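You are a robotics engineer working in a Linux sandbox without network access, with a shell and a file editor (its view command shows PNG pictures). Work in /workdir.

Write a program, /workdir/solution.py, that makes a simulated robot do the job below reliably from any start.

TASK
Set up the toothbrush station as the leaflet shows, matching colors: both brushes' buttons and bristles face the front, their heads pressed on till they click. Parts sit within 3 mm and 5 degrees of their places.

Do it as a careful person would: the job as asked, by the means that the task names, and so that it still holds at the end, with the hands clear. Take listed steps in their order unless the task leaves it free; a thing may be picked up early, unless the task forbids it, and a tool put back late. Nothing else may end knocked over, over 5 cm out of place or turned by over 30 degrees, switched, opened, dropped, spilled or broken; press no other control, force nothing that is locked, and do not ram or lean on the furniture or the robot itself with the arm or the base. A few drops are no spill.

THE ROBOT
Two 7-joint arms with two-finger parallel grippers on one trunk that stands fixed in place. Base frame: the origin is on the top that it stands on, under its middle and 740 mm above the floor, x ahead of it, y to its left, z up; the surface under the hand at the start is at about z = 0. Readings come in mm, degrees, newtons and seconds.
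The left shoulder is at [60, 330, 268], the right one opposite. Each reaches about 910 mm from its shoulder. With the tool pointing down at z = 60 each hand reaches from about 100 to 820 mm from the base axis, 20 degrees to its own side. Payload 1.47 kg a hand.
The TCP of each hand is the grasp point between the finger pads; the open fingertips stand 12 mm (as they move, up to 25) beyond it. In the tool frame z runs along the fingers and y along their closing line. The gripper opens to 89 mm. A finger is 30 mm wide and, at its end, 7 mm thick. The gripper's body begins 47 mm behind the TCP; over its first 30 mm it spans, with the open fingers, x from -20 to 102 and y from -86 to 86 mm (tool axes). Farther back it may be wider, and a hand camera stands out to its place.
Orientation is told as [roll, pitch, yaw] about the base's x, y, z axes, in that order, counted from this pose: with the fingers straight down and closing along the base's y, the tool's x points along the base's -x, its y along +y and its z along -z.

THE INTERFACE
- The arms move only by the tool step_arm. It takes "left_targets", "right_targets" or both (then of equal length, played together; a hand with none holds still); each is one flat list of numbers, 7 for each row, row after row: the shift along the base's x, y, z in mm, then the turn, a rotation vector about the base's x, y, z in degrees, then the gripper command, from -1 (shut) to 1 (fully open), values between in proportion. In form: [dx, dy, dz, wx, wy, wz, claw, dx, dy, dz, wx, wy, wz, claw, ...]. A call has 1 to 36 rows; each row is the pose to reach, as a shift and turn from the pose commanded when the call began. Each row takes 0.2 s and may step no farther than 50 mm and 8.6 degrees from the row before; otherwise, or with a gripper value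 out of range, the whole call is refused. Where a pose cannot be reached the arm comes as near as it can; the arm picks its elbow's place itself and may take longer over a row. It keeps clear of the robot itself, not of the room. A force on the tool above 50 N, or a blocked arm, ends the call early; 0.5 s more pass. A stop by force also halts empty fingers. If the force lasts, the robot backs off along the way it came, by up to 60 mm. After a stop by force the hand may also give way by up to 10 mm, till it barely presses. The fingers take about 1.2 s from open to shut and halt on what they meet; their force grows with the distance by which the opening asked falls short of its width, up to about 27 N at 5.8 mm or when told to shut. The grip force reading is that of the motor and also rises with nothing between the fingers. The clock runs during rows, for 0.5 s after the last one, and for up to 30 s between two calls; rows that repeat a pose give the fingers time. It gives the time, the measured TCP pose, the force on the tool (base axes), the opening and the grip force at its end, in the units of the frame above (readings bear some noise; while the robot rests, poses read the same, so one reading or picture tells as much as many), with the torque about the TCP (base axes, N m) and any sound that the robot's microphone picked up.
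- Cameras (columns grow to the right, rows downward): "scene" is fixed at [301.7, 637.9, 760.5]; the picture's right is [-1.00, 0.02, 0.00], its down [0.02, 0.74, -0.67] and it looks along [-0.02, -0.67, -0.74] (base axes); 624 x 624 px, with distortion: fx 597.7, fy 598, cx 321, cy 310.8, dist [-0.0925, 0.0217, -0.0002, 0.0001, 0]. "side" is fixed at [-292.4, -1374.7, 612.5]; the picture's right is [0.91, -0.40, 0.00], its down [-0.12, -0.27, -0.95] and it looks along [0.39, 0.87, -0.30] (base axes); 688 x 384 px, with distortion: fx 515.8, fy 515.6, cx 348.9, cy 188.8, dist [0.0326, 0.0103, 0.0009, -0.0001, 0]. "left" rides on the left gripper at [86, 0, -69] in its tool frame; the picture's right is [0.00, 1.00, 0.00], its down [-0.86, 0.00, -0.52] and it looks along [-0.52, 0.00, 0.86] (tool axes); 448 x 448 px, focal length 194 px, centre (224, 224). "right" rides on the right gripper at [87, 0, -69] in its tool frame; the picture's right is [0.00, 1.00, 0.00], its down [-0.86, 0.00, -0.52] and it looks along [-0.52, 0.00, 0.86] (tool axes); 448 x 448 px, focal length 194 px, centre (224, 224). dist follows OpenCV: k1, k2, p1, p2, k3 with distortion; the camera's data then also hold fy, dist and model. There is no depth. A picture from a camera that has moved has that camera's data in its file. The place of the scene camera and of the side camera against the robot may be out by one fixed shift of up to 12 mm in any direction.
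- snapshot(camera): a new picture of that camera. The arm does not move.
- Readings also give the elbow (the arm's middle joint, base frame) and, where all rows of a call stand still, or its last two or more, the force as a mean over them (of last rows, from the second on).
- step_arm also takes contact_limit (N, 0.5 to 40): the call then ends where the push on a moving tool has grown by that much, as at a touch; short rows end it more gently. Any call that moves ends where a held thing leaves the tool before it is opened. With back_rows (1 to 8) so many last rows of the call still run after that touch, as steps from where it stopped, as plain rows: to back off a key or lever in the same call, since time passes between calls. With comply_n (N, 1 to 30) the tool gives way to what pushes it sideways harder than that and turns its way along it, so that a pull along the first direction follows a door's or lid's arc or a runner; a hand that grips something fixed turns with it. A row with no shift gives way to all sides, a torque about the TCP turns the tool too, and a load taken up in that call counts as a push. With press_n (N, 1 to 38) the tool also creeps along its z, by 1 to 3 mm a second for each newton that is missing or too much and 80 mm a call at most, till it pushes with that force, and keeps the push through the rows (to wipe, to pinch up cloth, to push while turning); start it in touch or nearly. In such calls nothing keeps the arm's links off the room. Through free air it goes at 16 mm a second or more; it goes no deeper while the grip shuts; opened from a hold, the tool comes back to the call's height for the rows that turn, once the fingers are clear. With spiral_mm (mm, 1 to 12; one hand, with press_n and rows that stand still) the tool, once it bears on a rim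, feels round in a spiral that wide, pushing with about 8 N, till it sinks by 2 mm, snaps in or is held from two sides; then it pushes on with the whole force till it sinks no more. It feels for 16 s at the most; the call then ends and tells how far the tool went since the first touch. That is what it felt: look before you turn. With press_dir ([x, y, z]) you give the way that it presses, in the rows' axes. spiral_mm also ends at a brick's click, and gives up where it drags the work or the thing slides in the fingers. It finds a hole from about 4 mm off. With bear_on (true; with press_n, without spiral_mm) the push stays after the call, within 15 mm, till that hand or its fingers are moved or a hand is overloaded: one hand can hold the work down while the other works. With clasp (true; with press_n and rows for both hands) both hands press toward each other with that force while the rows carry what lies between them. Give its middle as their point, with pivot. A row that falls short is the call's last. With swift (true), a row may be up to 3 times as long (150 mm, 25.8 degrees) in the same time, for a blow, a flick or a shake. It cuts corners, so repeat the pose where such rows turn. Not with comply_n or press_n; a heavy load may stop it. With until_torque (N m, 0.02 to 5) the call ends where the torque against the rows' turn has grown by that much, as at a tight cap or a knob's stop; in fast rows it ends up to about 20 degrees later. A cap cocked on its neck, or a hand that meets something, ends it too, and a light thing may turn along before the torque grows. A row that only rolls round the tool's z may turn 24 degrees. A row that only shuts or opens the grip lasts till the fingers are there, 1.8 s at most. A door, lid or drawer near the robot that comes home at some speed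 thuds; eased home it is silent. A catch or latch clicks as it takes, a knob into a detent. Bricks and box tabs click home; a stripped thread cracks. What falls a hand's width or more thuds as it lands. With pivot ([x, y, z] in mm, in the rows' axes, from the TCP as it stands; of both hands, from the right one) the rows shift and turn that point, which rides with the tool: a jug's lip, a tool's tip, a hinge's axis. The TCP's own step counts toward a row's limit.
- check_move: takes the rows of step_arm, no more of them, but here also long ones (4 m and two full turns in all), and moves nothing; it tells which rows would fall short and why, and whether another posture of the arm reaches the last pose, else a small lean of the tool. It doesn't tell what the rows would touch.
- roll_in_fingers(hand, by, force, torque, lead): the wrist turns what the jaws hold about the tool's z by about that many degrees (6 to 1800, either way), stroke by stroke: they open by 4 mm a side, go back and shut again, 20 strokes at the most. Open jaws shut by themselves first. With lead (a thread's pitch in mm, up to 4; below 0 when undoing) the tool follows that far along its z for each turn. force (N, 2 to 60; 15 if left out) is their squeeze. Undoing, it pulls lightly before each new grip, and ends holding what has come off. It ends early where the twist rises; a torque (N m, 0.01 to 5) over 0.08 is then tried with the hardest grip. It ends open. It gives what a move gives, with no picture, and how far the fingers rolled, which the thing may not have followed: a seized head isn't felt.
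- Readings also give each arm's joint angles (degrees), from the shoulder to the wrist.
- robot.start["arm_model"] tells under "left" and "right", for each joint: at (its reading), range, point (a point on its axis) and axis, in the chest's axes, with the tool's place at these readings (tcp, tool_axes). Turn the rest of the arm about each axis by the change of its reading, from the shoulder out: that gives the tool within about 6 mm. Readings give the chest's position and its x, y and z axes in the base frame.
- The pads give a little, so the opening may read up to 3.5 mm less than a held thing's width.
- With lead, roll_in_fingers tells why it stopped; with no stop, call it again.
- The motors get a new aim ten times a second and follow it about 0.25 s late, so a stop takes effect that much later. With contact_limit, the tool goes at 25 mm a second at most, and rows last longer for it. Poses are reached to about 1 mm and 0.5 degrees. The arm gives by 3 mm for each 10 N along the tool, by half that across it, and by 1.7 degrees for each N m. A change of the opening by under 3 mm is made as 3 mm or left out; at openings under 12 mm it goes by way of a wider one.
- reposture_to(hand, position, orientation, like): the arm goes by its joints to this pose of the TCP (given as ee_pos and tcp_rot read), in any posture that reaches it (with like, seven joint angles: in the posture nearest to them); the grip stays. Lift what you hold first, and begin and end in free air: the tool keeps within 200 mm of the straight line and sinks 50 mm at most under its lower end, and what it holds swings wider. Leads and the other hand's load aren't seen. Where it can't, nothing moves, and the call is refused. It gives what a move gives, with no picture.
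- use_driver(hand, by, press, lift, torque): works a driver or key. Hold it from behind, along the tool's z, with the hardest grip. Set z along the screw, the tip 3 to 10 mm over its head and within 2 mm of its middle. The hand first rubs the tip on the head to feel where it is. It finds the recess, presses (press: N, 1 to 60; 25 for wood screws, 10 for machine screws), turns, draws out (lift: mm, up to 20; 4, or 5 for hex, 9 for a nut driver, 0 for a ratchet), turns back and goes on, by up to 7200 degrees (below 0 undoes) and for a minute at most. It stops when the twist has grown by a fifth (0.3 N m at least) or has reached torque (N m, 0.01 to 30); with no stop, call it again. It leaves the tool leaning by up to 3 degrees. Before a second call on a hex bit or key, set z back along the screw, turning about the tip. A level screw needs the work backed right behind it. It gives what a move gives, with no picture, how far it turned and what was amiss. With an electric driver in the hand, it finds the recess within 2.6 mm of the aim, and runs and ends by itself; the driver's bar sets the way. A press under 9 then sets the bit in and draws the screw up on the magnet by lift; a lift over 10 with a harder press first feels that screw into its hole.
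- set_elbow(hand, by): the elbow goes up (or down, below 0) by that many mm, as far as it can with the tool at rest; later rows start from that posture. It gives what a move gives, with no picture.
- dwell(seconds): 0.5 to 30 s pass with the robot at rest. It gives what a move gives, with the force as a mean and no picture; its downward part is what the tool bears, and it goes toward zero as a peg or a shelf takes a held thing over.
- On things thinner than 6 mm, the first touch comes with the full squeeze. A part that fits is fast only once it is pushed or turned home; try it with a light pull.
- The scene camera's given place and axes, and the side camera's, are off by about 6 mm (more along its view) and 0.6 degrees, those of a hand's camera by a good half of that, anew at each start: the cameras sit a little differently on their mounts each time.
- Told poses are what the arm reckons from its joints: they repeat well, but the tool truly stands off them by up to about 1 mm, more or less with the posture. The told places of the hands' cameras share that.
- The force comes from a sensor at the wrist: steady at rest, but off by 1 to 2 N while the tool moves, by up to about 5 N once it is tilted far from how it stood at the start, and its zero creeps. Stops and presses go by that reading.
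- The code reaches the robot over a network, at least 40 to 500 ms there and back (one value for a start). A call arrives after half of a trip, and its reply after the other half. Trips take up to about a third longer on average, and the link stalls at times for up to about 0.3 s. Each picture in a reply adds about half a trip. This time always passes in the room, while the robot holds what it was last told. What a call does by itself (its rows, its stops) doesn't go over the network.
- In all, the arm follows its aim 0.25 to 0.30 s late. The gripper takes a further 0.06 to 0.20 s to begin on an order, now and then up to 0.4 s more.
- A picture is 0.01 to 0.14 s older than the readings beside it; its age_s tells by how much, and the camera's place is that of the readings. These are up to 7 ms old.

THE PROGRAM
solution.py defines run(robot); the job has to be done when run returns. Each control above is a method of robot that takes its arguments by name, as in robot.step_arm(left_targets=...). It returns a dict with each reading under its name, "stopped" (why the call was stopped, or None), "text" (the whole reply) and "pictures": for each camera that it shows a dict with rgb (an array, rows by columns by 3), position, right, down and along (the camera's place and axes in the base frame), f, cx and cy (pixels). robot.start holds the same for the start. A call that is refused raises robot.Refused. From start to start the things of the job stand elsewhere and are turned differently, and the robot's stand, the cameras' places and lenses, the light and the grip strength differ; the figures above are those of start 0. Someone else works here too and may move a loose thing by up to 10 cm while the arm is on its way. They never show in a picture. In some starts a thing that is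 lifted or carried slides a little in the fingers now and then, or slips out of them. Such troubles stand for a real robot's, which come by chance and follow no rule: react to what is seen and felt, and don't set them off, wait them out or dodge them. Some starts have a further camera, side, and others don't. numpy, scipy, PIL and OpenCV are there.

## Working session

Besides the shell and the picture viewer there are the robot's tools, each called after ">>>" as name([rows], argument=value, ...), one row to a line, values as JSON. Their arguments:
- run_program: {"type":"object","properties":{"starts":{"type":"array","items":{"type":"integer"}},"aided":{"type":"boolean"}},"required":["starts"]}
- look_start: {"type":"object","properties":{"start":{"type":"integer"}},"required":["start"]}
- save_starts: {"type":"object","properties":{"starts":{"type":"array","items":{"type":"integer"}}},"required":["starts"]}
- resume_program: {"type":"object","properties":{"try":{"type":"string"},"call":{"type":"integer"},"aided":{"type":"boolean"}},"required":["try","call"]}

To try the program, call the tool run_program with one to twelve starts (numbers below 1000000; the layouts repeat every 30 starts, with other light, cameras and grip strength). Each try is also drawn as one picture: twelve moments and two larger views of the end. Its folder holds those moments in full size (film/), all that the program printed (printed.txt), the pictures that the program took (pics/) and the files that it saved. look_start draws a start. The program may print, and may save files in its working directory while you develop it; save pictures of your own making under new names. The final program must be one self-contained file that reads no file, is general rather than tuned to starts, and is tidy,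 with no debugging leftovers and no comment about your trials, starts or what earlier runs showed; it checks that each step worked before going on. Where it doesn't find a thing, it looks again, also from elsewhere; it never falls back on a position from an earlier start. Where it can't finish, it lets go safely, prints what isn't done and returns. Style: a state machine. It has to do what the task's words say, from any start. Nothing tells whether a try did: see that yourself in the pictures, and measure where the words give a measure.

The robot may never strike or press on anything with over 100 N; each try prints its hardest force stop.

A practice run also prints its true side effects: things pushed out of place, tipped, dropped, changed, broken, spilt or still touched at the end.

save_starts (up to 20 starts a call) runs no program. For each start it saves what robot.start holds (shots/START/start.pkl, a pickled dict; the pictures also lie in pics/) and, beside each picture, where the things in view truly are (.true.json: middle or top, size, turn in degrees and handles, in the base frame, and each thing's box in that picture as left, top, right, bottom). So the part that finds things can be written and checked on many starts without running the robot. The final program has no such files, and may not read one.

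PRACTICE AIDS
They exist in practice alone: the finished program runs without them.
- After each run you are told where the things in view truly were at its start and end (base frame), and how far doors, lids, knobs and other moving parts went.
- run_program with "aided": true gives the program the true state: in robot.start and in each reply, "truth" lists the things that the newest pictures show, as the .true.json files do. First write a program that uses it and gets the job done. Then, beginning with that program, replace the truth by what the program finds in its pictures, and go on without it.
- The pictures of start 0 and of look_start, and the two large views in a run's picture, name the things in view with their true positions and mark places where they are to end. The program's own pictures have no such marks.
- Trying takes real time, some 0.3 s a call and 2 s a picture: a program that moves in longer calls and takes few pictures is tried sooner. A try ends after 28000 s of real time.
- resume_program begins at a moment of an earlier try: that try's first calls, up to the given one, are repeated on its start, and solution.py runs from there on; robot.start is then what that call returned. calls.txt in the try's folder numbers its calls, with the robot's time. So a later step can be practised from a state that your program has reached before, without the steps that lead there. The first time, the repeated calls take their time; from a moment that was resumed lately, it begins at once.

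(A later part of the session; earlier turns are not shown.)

View /tmp/m.png

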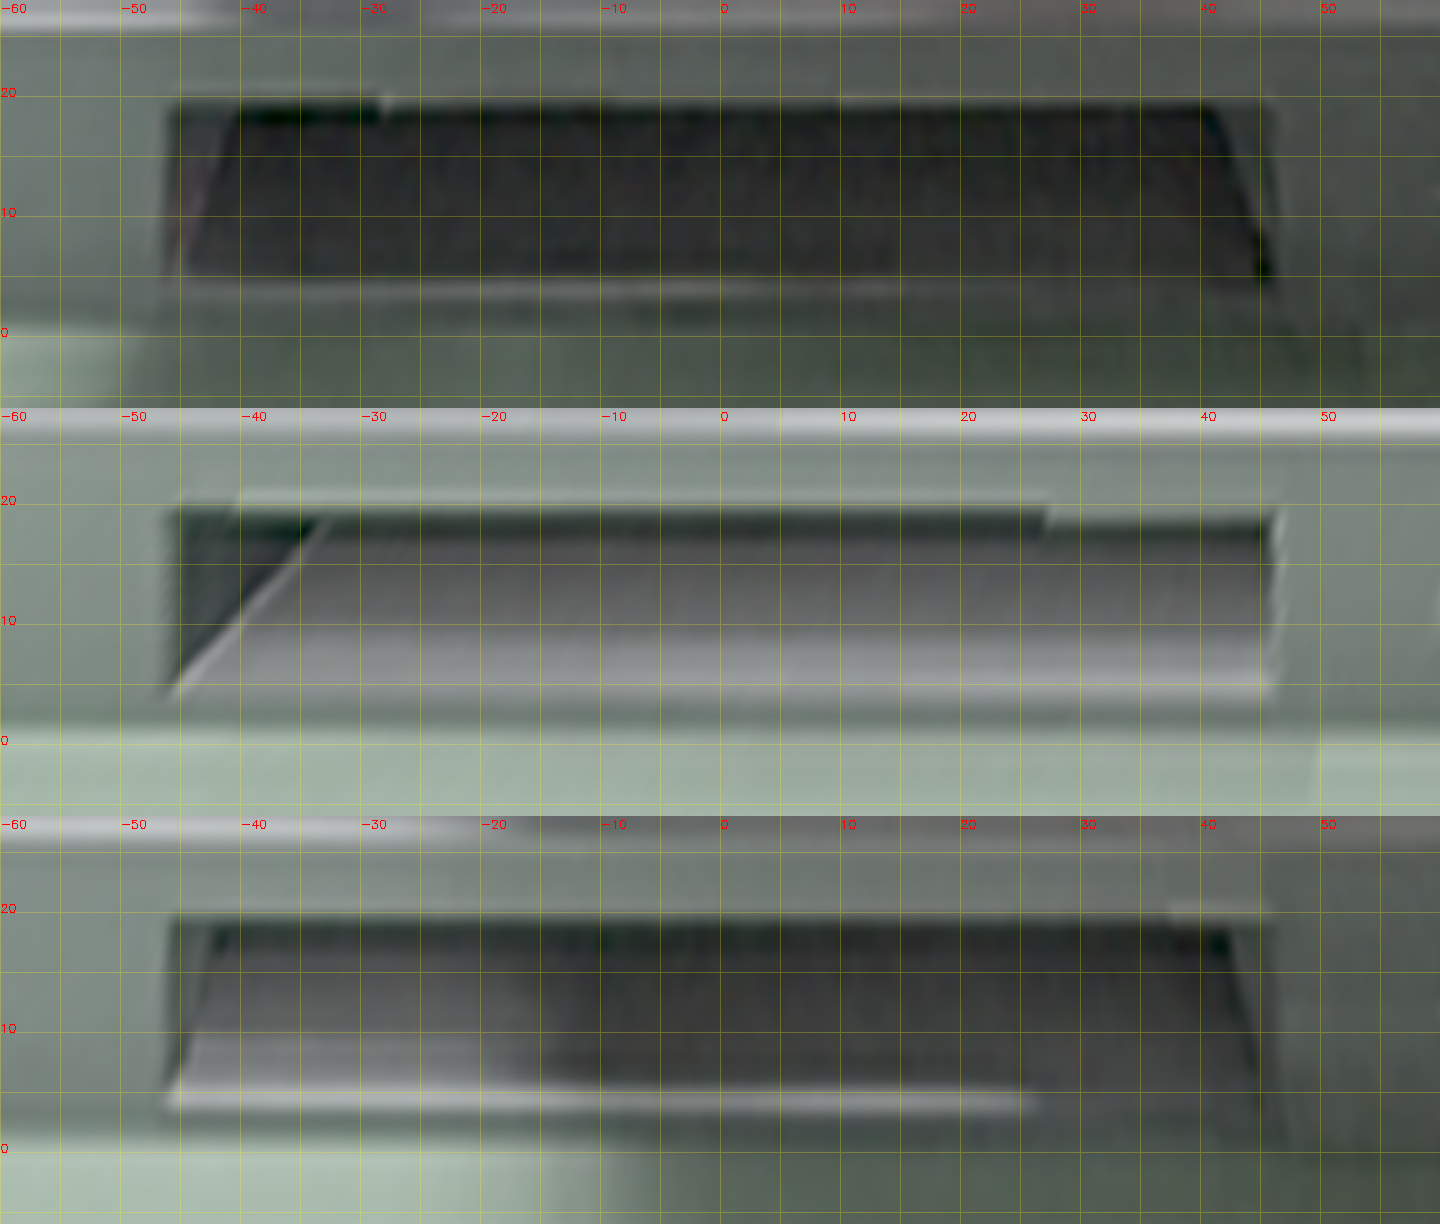

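```bash
cd /workdir && ls && ls dev src runs && cat src/a_geom.py
```

```text
dev
pics
runs
shots
solution.py
src
start0
summ.py
dev:
P0.pkl
base.py
colors.py
e1.py
e2.py
e3.py
e4.py
e5.py
m1.py
m2.py
meas.py
mont.py
rect.py

runs:
003_start0
004_start0
005_start0
006_start0
007_start2

src:
a_geom.py
c_sight.py
import itertools
import re

import cv2
import numpy as np
from scipy.spatial.transform import Rotation

# ------------------------------------------------------------------ poses (4 x 4, mm, degrees)

X, Y, Z = np.eye(3)


def pose(at=(0, 0, 0), turn=(0, 0, 0)):
    """A pose from a place and a rotation vector."""
    out = np.eye(4)
    out[:3, :3] = Rotation.from_rotvec(np.array(turn, float), degrees=True).as_matrix()
    out[:3, 3] = at
    return out


def spin(axis, angle):
    return pose(turn=axis * angle)


def inverse(p):
    out = np.eye(4)
    out[:3, :3] = p[:3, :3].T
    out[:3, 3] = -p[:3, :3].T @ p[:3, 3]
    return out


def apply(p, points):
    return np.asarray(points, float) @ p[:3, :3].T + p[:3, 3]


def shifted(p, by):
    return pose(by) @ p


def turn_between(a, b):
    """The rotation vector, in base axes, that takes pose a's axes to pose b's."""
    return Rotation.from_matrix(b[:3, :3] @ a[:3, :3].T).as_rotvec(degrees=True)


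def blend(a, b, share):
    out = pose(turn=turn_between(a, b) * share) @ a
    out[:3, 3] = a[:3, 3] + (b[:3, 3] - a[:3, 3]) * share
    return out


def distance(a, b):
    return float(np.linalg.norm(a[:3, 3] - b[:3, 3]))


def heading(p):
    return float(np.degrees(np.arctan2(p[1, 0], p[0, 0])))


def lean(p):
    return float(np.degrees(np.arccos(np.clip(p[2, 2], -1, 1))))


def unit(v):
    return v / np.maximum(np.linalg.norm(v, axis=-1, keepdims=True), 1e-9)


DOWN = spin(Y, 180)


def tool_pose(at, yaw=0, pitch=0, roll=0):
    return pose(at) @ spin(Z, yaw) @ spin(Y, pitch) @ spin(X, roll) @ DOWN


# ------------------------------------------------------------------ shapes made of convex solids

class Solid:
    """A convex solid lofted through a stack of outlines, with sample points along its edges."""

    def __init__(self, rings, material, step=2.0, counts=None):
        rings = np.array(rings, float)
        k, n, _ = rings.shape
        self.material, self.corners = material, rings.reshape(-1, 3)
        self.middle = self.corners.mean(0)
        self.radius = np.linalg.norm(self.corners - self.middle, axis=1).max()
        ahead = np.roll(rings, -1, axis=1)
        sides = np.cross(ahead[:-1] - rings[:-1], rings[1:] - rings[:-1]).reshape(-1, 3)
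        caps = [np.cross(r - r.mean(0), a - r.mean(0)).sum(0) for r, a in zip(rings[[0, -1]], ahead[[0, -1]])]
        anchors = np.vstack([rings[:-1].reshape(-1, 3), rings[0, :1], rings[-1, :1]])
        normals = unit(np.vstack([sides, caps]))
        self.normals = normals * np.sign(((anchors - self.middle) * normals).sum(1))[:, None]
        self.offsets = (anchors * self.normals).sum(1)
        side = np.arange((k - 1) * n).reshape(k - 1, n)
        layers = np.vstack([np.full(n, side.size), side, np.full(n, side.size + 1)])
        starts = np.vstack([self.corners, rings[:-1].reshape(-1, 3)])
        spans = np.vstack([ahead.reshape(-1, 3), rings[1:].reshape(-1, 3)]) - starts
        faces = np.vstack([np.stack([layers[:-1].ravel(), layers[1:].ravel()], 1),
                           np.stack([side.ravel(), np.roll(side, 1, axis=1).ravel()], 1)])
        lengths = np.linalg.norm(spans, axis=1)
        self.counts = counts = np.maximum(1, np.round(lengths / step)).astype(int) if counts is None else counts
        edge = np.repeat(np.arange(len(counts)), counts)
        share = np.concatenate([(np.arange(c) + 0.5) / c for c in counts])
        self.points = starts[edge] + spans[edge] * share[:, None]
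        self.spans = spans[edge] / counts[edge, None]
        self.faces = faces[edge]
        self.sharp = (self.normals[self.faces[:, 0]] * self.normals[self.faces[:, 1]]).sum(1) < 0.85

    def outline(self, eye):
        """Which edge samples lie on the silhouette or on a crease that faces the eye."""
        front = (self.normals @ eye > self.offsets)[self.faces]
        return (front[:, 0] != front[:, 1]) | (self.sharp & front[:, 0])

    def hit(self, eye, rays):
        """How far along each unit ray the solid begins (inf where it is missed)."""
        depth = np.full(len(rays), np.inf)
        to = self.middle - eye
        near = np.flatnonzero(to @ to - (rays @ to) ** 2 < self.radius ** 2)
        if len(near):
            rate = rays[near] @ self.normals.T
            at = (self.offsets - self.normals @ eye) / np.where(rate == 0, 1e-12, rate)
            enter = np.where(rate < 0, at, -np.inf).max(1)
            leave = np.where(rate >= 0, at, np.inf).min(1)
            depth[near] = np.where((enter < leave) & (enter > 0), enter, np.inf)
        return depth

    def room(self, points):
        """A lower bound of each point's distance from the solid (below 0 inside)."""
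        return (points @ self.normals.T - self.offsets).max(1)


def lathe(profile, material, place=np.eye(4), sides=32):
    """A solid of revolution about z from (z, radius) pairs."""
    angles = np.arange(sides) * 2 * np.pi / sides
    grow = 2 / (1 + np.cos(np.pi / sides))
    rings = [np.stack([r * grow * np.cos(angles), r * grow * np.sin(angles), np.full(sides, z)], 1)
             for z, r in profile]
    return Solid(apply(place, rings), material)


def block(xs, ys, zs, material, corner=0.0, place=np.eye(4), step=2.0):
    """A box, its edges along z rounded by corner."""
    outline = []
    for quarter, (i, j) in enumerate([(1, 1), (0, 1), (0, 0), (1, 0)]):
        for a in np.radians(90 * quarter + np.linspace(0, 90, 6 if corner else 1)):
            outline.append((xs[i] + corner * (np.cos(a) + 1 - 2 * i), ys[j] + corner * (np.sin(a) + 1 - 2 * j)))
    return Solid(apply(place, [[(x, y, z) for x, y in outline] for z in zs]), material, step)
```

```bash
cd /workdir && cat dev/base.py dev/e5.py && cat src/c_sight.py && cat dev/meas.py dev/m1.py
```

```text
import numpy as np, cv2, time, pickle
from scipy.spatial.transform import Rotation as Rot
R0=np.diag([-1.,1.,-1.])
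def rpy(r,p,y): return Rot.from_euler('xyz',[r,p,y],degrees=True).as_matrix()@R0
KEYS=None
class Arms:
    def __init__(s,robot,verbose=True):
        s.r=robot; s.last=robot.start; s.cmd={}; s.claw={}; s.data=[]; s.v=verbose
        for h in('left','right'):
            s.cmd[h]=s.meas(h); s.claw[h]=1.0
    def meas(s,h):
        return np.array(s.last[h+'_ee_pos'],float), rpy(*s.last[h+'_tcp_rot'])
    def move(s,h,p=None,R=None,claw=None,step=40,rstep=8,hold=0,gap=None,**kw):
        p0,Ra=s.cmd[h]
        p=p0 if p is None else np.array(p,float); R=Ra if R is None else R
        if gap is not None: claw=gap/44.4-1
        if claw is not None: s.claw[h]=claw
        w=Rot.from_matrix(R@Ra.T).as_rotvec(degrees=True); d=p-p0
        n=max(1,int(np.ceil(max(np.linalg.norm(d)/step,np.linalg.norm(w)/rstep))))
        rows=[]
        for i in list(range(1,n+1))+[n]*hold:
            rows+=list(d*i/n)+list(w*i/n)+[s.claw[h]]
        s.last=s.r.step_arm(**{h+'_targets':[float(x) for x in rows]},**kw)
        s.cmd[h]=(p,R)
        extra={k:v for k,v in s.last.items() if not(k.startswith(('left','right','chest')) or k in('text','pictures','truth','time_s','stopped'))}
        if s.last['stopped'] or np.linalg.norm(s.meas(h)[0]-p)>3 or 'press_n' in kw:
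            print('STOP/SHORT',s.last['stopped']); s.cmd[h]=s.meas(h)
        if s.v: print(h[0],'want',np.round(p,1),'got',s.last[h+'_ee_pos'],s.last[h+'_tcp_rot'],'F',s.last[h+'_contact_force'],'T',s.last[h+'_wrist_torque'],'gap',s.last[h+'_finger_gap'],s.last[h+'_finger_force'],'t',s.last['time_s'],extra or '')
        return s.last
    def by(s,h,d,**kw): return s.move(h,s.cmd[h][0]+np.array(d,float),**kw)
    def cam_at(s,h,c,R,**kw):
        return s.move(h,np.array(c)-R@np.array([86,0,-69.]),R,**kw)
    def look(s,h,t,dist,R,tag='',**kw):
        s.cam_at(h,np.array(t)-dist*(R@np.array([-0.64,0,0.77]))*0-dist*(R@np.array([-0.36,0,0.933])),R,**kw); return s.shot(h,tag)
    def shot(s,h,tag=''):
        r=s.r.snapshot(camera=h); p=r['pictures'][h]
        s.data.append((h,tag,p,{k:v for k,v in s.last.items() if k not in('pictures','truth')},r.get('truth')))
        return r
    def save(s): pickle.dump(s.data,open('data.pkl','wb'))
def run(robot):
    a=Arms(robot)
    def tr(h,*names):
        r=a.shot(h,names[0])
        for t in r.get('truth') or []:
            if any(n in t['name'] for n in names): print('   TRUE',t['name'],t['centre'],t['yaw'],t['tilt'],t['foot_top_z'])
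    B=np.array([398,-30,8.6]); R=rpy(0,0,0)
    a.move('right',[330,-300,350])
    L='left'
    a.move(L,[206.5,135,120],R,gap=40); tr(L,'drawer')
    a.move(L,[206.5,135,36],step=20,contact_limit=5); a.move(L,claw=-1); tr(L,'drawer')
    a.by(L,[0,0,30]); tr(L,'drawer')
    a.move(L,[348-21.5-80,-30,66]); a.move(L,[348-21.5-80,-30,40]); tr(L,'drawer','base')
    a.move(L,[348-21.5-20,-30,40],contact_limit=4); tr(L,'drawer','base')
    a.move(L,[348-21.5+4,-30,38],contact_limit=4,step=3); tr(L,'drawer','base')
    a.move(L,gap=30); a.by(L,[-20,0,80]); tr(L,'drawer','base')
    a.move(L,[300,200,300]); a.move(L,[330,300,350])
    H='right'
    for name,x,y in(('green',358,-80),('yellow',278,-104)):
        a.move(H,[x,-230,200],R,gap=30); a.move(H,[x,-230,130]); tr(H,name)
        a.move(H,[x,-230,9+63+25],contact_limit=4); a.move(H,claw=-1); tr(H,name)
        a.by(H,[0,0,25],step=5); tr(H,name)
        a.move(H,[x,-230,170]); a.move(H,[398,-30+y,170]); a.move(H,[398,-30+y,8.6+54+88]); tr(H,name)
        a.move(H,[398,-30+y,8.6+30+88],contact_limit=4,step=3); tr(H,name,'base')
        a.move(H,gap=15); a.by(H,[0,0,40]); tr(H,name,'green','base'); a.by(H,[0,0,40])
    a.save()


# ------------------------------------------------------------------ pictures

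# Each material's log brightness, log red/green and log blue/green, counted from the board's.
COLOURS = {
    "board": (0, 0, 0), "table": (0.25, 0.16, 0.03), "white": (0.1, 0.16, 0.09), "grey": (-0.6, 0.13, 0.14),
    "black": (-1.8, 0.13, 0.13), "steel": (-0.5, 0.13, 0.09), "glass": (-0.25, 0.0, 0.11),
    "red": (-0.85, 1.05, -0.03), "orange": (-0.5, 0.62, -0.57), "blue": (-0.85, -0.32, 0.6),
    "pink": (-0.55, 0.69, 0.31), "green": (-0.55, -0.36, -0.46), "yellow": (-0.25, 0.3, -0.78),
}
MATERIALS = list(COLOURS)
PALETTE = np.array([COLOURS[m] for m in MATERIALS])
HIDDEN = -1


def colour_features(rgb):
    log = np.log(rgb + 10.0)
    return np.stack([log.mean(-1), log[..., 0] - log[..., 1], log[..., 2] - log[..., 1]], -1)


class Body:
    """Solids with a pose, and what is known of that pose: a prior and its spread (mm x 3, degrees x 3)."""

    def __init__(self, solids, place=None):
        self.solids = solids
        self.pose = np.eye(4) if place is None else place


class Free:
    """Lets a fit move a body from where it is now, with this spread about the given axes."""

    def __init__(self, body, spread, frame=None):
        self.body, self.spread = body, np.array(spread, float)
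        self.frame = pose(body.pose[:3, 3]) if frame is None else frame
        self.start, self.moved = body.pose.copy(), np.zeros(6)

    def step(self, by):
        self.moved = self.moved + by
        self.body.pose = self.frame @ pose(self.moved[:3], self.moved[3:]) @ inverse(self.frame) @ self.start


class View:
    """A hand camera's picture with the tool's pose and opening at that moment."""

    def __init__(self, picture, tool, gap, mount):
        self.rgb = np.asarray(picture["rgb"], np.float32)
        self.focal = float(picture["f"])
        self.centre = np.array([picture["cx"], picture["cy"]], float) - 0.5
        told = pose(picture["position"])
        axes = np.array([picture["right"], picture["down"], picture["along"]], float).T
        told[:3, :3] = Rotation.from_matrix(axes).as_matrix()
        self.told, self.tool, self.gap, self.mount = told, tool, gap, mount
        self.sway = Body([])
        self.fingers = Body(finger_solids(gap))

    def camera(self):
        return self.told @ self.mount.pose

    def project(self, points):
        local = apply(inverse(self.camera()), points)
        return self.centre + self.focal * local[..., :2] / np.maximum(local[..., 2:], 1.0)

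    def rays(self, pixels):
        local = np.concatenate([(pixels - self.centre) / self.focal, np.ones_like(pixels[..., :1])], -1)
        return unit(local) @ self.camera()[:3, :3].T

    def sample(self, image, pixels):
        flat = pixels.reshape(len(pixels), -1, 2).astype(np.float32)
        out = cv2.remap(image, flat[..., 0], flat[..., 1], cv2.INTER_CUBIC, borderMode=cv2.BORDER_REPLICATE)
        return out.reshape(pixels.shape[:-1] + image.shape[2:])
"""Offline bundle adjustment of part dimensions + camera mounts."""
import sys,pickle
exec(open('/workdir/src/a_geom.py').read())
COLOURS = {
    "board": (0, 0, 0), "table": (0.25, 0.16, 0.03), "white": (0.1, 0.16, 0.09), "grey": (-0.6, 0.13, 0.14),
    "black": (-1.8, 0.13, 0.13), "steel": (-0.5, 0.13, 0.09), "glass": (-0.25, 0.0, 0.11),
    "red": (-0.85, 1.05, -0.03), "orange": (-0.5, 0.62, -0.57), "blue": (-0.85, -0.32, 0.6),
    "pink": (-0.55, 0.69, 0.31), "green": (-0.55, -0.36, -0.46), "yellow": (-0.25, 0.3, -0.78),
}
MAT=list(COLOURS); PAL=np.array([COLOURS[m] for m in MAT])
def feat(rgb):
    log=np.log(np.maximum(rgb,0)+10.); return np.stack([log.mean(-1),log[...,0]-log[...,1],log[...,2]-log[...,1]],-1)
def tipz(gap): return 12+np.sqrt(55**2-(35.465-(88.8-gap)/2)**2)-42.04
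class V:
    def __init__(s,rec,key):
        h,tag,p,rd=rec[:4]; s.h=h; s.tag=tag; s.key=key+h[0]; s.rgb=p['rgb'].astype(np.float32); s.f=p['f']; s.c=np.array([p['cx'],p['cy']])-.5
        s.told=pose(p['position']); s.told[:3,:3]=Rotation.from_matrix(np.array([p['right'],p['down'],p['along']]).T).as_matrix()
        r=rd[h+'_tcp_rot']; s.tool=tool_pose(rd[h+'_ee_pos'],r[2],r[1],r[0]); s.gap=rd[h+'_finger_gap']; s.rel=inverse(s.tool)@s.told
    def cam(s,P,sway=True):
        m=[P.get(f'm{s.key}{i}',0) for i in range(6)]; w=[P.get(f'w{s.id}_{i}',0) if sway else 0 for i in range(6)]
        return pose(w[:3])@s.told@pose(m[:3],m[3:])@pose(turn=w[3:])
    def proj(s,C,pts):
        l=apply(inverse(C),pts); return s.c+s.f*l[...,:2]/np.maximum(l[...,2:],1)
    def rays(s,C,px):
        return unit(np.concatenate([(px-s.c)/s.f,np.ones_like(px[...,:1])],-1))@C[:3,:3].T
    def sample(s,px):
        fl=px.reshape(len(px),-1,2).astype(np.float32)
        return cv2.remap(s.rgb,fl[...,0],fl[...,1],cv2.INTER_CUBIC,borderMode=cv2.BORDER_REPLICATE).reshape(px.shape[:-1]+(3,))
def edges(v,C,solids,nfit,reach,creases=False,bg=None):
    """solids: list of (solid,pose). returns idx list, normals, targets"""
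    eye=C[:3,3]; P=[];T=[];ID=[]
    for k,(s,p) in enumerate(solids[:nfit]):
        m=np.flatnonzero(s.outline(apply(inverse(p),eye))); P.append(apply(p,s.points[m])); T.append(s.spans[m]@p[:3,:3].T); ID.append(np.stack([np.full(len(m),k),m],1))
    P=np.vstack(P);T=np.vstack(T);ID=np.vstack(ID)
    u=v.proj(C,P); t=v.proj(C,P+T*.5)-v.proj(C,P-T*.5); L=np.linalg.norm(t,axis=1); t=unit(t); n=np.stack([-t[:,1],t[:,0]],1)
    ok=(u>5).all(1)&(u<442).all(1)&(L>.2)&(u[:,1]<345)
    P,ID,u,t,n,L=[a[ok] for a in(P,ID,u,t,n,L)]
    if not len(P): return None
    px=np.concatenate([u-.4*n,u+.4*n,u-1.8*n,u+1.8*n]); rays=v.rays(C,px); depth=np.full(len(px),np.inf); who=np.full(len(px),-1)
    for k,(s,p) in enumerate(solids):
        ip=inverse(p); d=s.hit(apply(ip,eye),rays@ip[:3,:3].T); b=d<depth; depth[b]=d[b]; who[b]=k
    mats=np.array([MAT.index(s.material) for s,_ in solids]+[0])[who]
    if bg is not None:
        g=eye+rays*((8-eye[2])/np.minimum(rays[:,2],-1e-3))[:,None]; off=(abs(g[:,0]-bg[0])>160)|(abs(g[:,1]-bg[1])>390); mats[(who<0)&off]=1
    depth=depth.reshape(4,-1); who=who.reshape(4,-1); mats=mats.reshape(4,-1); dist=np.linalg.norm(P-eye,axis=1)
    ok=(who[:2]==ID[:,0]).any(0)&(depth[:2].min(0)>dist-np.where((who[:2]==ID[:,0]).all(0)|(who[:2]==ID[:,0])[depth[:2].argmin(0),np.arange(len(P))],1e9,2.5))
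    ok&=(mats[0]==mats[2])&(mats[1]==mats[3])
    if not creases: ok&=mats[0]!=mats[1]
    else: ok&=(mats[0]!=mats[1])|(who[0]==who[1])|(abs(depth[0]-depth[1])>2)
    ID,u,t,n,L=[a[ok] for a in(ID,u,t,n,L)]; exp=(PAL[mats[1]]-PAL[mats[0]])[ok]
    if not len(u): return None
    offs=np.arange(-reach-1,reach+1.01,.25)
    prof=np.mean([v.sample(u[:,None]+offs[None,:,None]*n[:,None]+k*t[:,None]) for k in(-.8,0,.8)],0)
    F=feat(prof); g=F[:,8:]-F[:,:-8]; o=offs[4:-4]
    ch=np.linalg.norm(exp[:,1:],axis=1); dirn=exp[:,1:]/np.maximum(ch,.08)[:,None]
    sc=(g[...,1:]*dirn[:,None]).sum(-1)+np.where(abs(exp[:,:1])>.65,.5*g[...,0]*np.sign(exp[:,:1]),.2*abs(g[...,0]))
    best=(sc*np.exp(-.5*(o/reach)**2)).argmax(1); i=np.arange(len(u)); strength=sc[i,best]
    d=prof[i,best+8]-prof[i,best]; line=(prof*unit(d)[:,None]).sum(-1); gr=np.maximum(line[:,4:]-line[:,:-4],0); og=offs[2:-2]; c=o[best]
    for _ in range(4):
        w=gr**2*np.exp(-.5*((og-c[:,None])/1.0)**2); c=(w*og).sum(1)/np.maximum(w.sum(1),1e-9)
    wt=np.minimum(L,3)*np.clip((strength-.02)/.06,0,1)
    return ID,n,u+c[:,None]*n,wt,u
def bundle(views,P,sig,scene,reaches=(6,4,3,2,1.5),creases=False,bg=None,verbose=True):
    """scene(P,v)-> list of (builder name) ; sig: dict name->sigma"""
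    P0=dict(P); names=list(sig)
    for n in names: P.setdefault(n,0); P0.setdefault(n,0)
    for reach in reaches:
        cache={}
        def build(Q,v,ref=None):
            return scene(Q,v)
        H=np.diag([1/sig[n]**2 for n in names]); b=np.array([(P0[n]-P[n])/sig[n]**2 for n in names]); rs=[]
        for v in views:
            sol,nfit,deps=scene(P,v); C=v.cam(P); e=edges(v,C,sol,nfit,reach,creases,bg); v.e=e
            if e is None: continue
            ID,n,tg,wt,u=e
            def res(Q):
                s2=scene(Q,v)[0]; pts=np.zeros((len(ID),3))
                for k in np.unique(ID[:,0]):
                    m=ID[:,0]==k; s,p=s2[k]
                    if len(s.points)!=len(sol[k][0].points) or (s.counts!=sol[k][0].counts).any(): s=Solid(s.rings,s.material,counts=sol[k][0].counts)
                    pts[m]=apply(p,s.points[ID[m,1]])
                return ((v.proj(v.cam(Q),pts)-tg)*n).sum(1)
            r=res(P); J=np.zeros((len(r),len(names)))
            for j,nm in enumerate(names):
                if nm in deps or nm.startswith('m'+v.key) or nm.startswith(f'w{v.id}_'):
                    Q=dict(P); Q[nm]+=1e-3; J[:,j]=(res(Q)-r)/1e-3
            w=wt/(1+(r/(reach*.25))**2)**2/ (0.5**2)/3
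            H+=J.T@(J*w[:,None]); b-=J.T@(w*r); rs.append(r[wt>.3]); v.r=r
        dx=np.linalg.solve(H,b)
        for nm,d in zip(names,dx): P[nm]+=d
        if verbose: print('reach',reach,'med |r|',round(np.median(abs(np.concatenate(rs))),3),len(np.concatenate(rs)))
    sd=np.sqrt(np.diag(np.linalg.inv(H)))
    return P,dict(zip(names,sd))
_S=Solid.__init__
def _init(self,rings,*a,**k): self.rings=np.array(rings,float); _S(self,rings,*a,**k)
Solid.__init__=_init
def draw(v,c=(224,175),h=(110,80),s=3):
    if c is None: c=np.round(np.median(v.e[4],0)).astype(int)
    x0=int(np.clip(c[0]-h[0],0,448-2*h[0])); y0=int(np.clip(c[1]-h[1],0,448-2*h[1]))
    im=cv2.resize(v.rgb[y0:y0+2*h[1],x0:x0+2*h[0],::-1].astype(np.uint8),None,fx=s,fy=s,interpolation=cv2.INTER_CUBIC)
    if v.e is not None:
        for u,r in zip(v.e[4],v.r):
            q=(u-[x0,y0]+.5)*s-.5; cv2.circle(im,tuple(np.round(q*4).astype(int)),4,(0,255,0) if abs(r)<.5 else (0,0,255),-1,cv2.LINE_AA,2)
    return np.ascontiguousarray(im[::-1,::-1])
def sheet(ims,cols=3,out='/tmp/m.png'):
    while len(ims)%cols: ims.append(np.zeros_like(ims[0]))
    cv2.imwrite(out,np.vstack([np.hstack(ims[i:i+cols]) for i in range(0,len(ims),cols)]))
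import functools
def memo(fn):
    c={}
    def g(P,keys,*a):
        k=(tuple(round(P[x],6) for x in keys),a)
        if k not in c:
            if len(c)>400: c.clear()
            c[k]=fn(P,*a)
        return c[k]
    return g
exec(open('/workdir/dev/meas.py').read())
d=pickle.load(open('runs/006_start0/data.pkl','rb'))
views=[]
for i,x in enumerate(d):
    if x[1] in('base','slot','pegs'): v=V(x,'0'); v.id=i; views.append(v)
D=dict(top=26,cr=14,hl=130,hw=50,rx=-18,ry=30,rr=19,rt=50,tx=32,tr=15.5,tt=44,dy=92,dr=25.5,dr2=23,dz1=32,dz2=36,ey=92,er=25.5,er2=23,ez1=32,ez2=36,py=12,pr=9.5,pegr=2.3,pegz=50,sw=45,s0=3,s1=17)
@memo
def base(P):
    g=P; S=[block((-g['hw'],g['hw']),(-g['hl'],g['hl']),(0,g['top']),'grey',g['cr'])]
    S+=[block((-g['hw']-.05,-g['hw']+1),(-g['sw'],g['sw']),(g['s0'],g['s1']),'black')]
    for s,m in((1,'blue'),(-1,'pink')): S.append(lathe([(g['top'],g['rr']),(g['rt'],g['rr'])],m,pose((g['rx'],s*g['ry'],0))))
    S.append(lathe([(g['top'],g['tr']),(g['tt'],g['tr'])],'white',pose((g['tx'],0,0))))
    S.append(lathe([(g['top'],g['dr']),(g['dz1'],g['dr']),(g['dz2'],g['dr2'])],'white',pose((0,g['dy'],0))))
    S.append(lathe([(g['top'],g['er']),(g['ez1'],g['er']),(g['ez2'],g['er2'])],'white',pose((0,-g['ey'],0))))
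    for s,m in((1,'green'),(-1,'yellow')):
        p=pose((0,-g['ey']+s*g['py'],0)); S.append(lathe([(g['ez2']-1,g['pr']),(g['ez2']+.1,g['pr'])],m,p)); S.append(lathe([(g['ez2'],g['pegr']),(g['pegz'],g['pegr'])],'white',p,12))
    return S
@memo
def board(P): return [block((-160,160),(-390,390),(0,8),'board',12,step=6)]
@memo
def fing(P,gap):
    t=tipz(gap); return [block((-20,20),(s*gap/2+min(0,s*14),s*gap/2+max(0,s*14)),(t-60,t+2),'black') for s in(1,-1)]
P=dict(D,bx=348,by=-30,bz=8.5,ba=0)
def scene(P,v):
    bp=pose((P['bx'],P['by'],P['bz']),(0,0,P['ba']))
    S=[(s,bp) for s in base(P,list(D))]; n=len(S)
    return S+[(s,v.tool) for s in fing(P,[],v.gap)],n,set(D)|{'bx','by','bz','ba'}
sig={f'm0{h}{i}':(4 if i<3 else .5) for h in'lr' for i in range(6)}; sig.update(bx=2,by=2,bz=1,ba=.3)
P,sd=bundle(views,P,sig,scene,(8,8,6,4),bg=(308,-30))
sig.update({k:2 for k in D}); sig.update({f'w{v.id}_{i}':(.4 if i<3 else .05) for v in views for i in range(6)})
P,sd=bundle(views,P,sig,scene,(4,3,2,2,1.5,1.5),bg=(308,-30))
print({k:(round(float(P[k]),2),round(float(sd[k]),2)) for k in sig if k[0]!='w'})
for v in views: print(v.id,np.round([P[f'w{v.id}_{i}'] for i in range(6)],2))
pickle.dump(P,open('dev/P0.pkl','wb'))
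sheet([draw(views[i],h=(140,85),s=3) for i in(1,3,6,11,12,15)],2)
```

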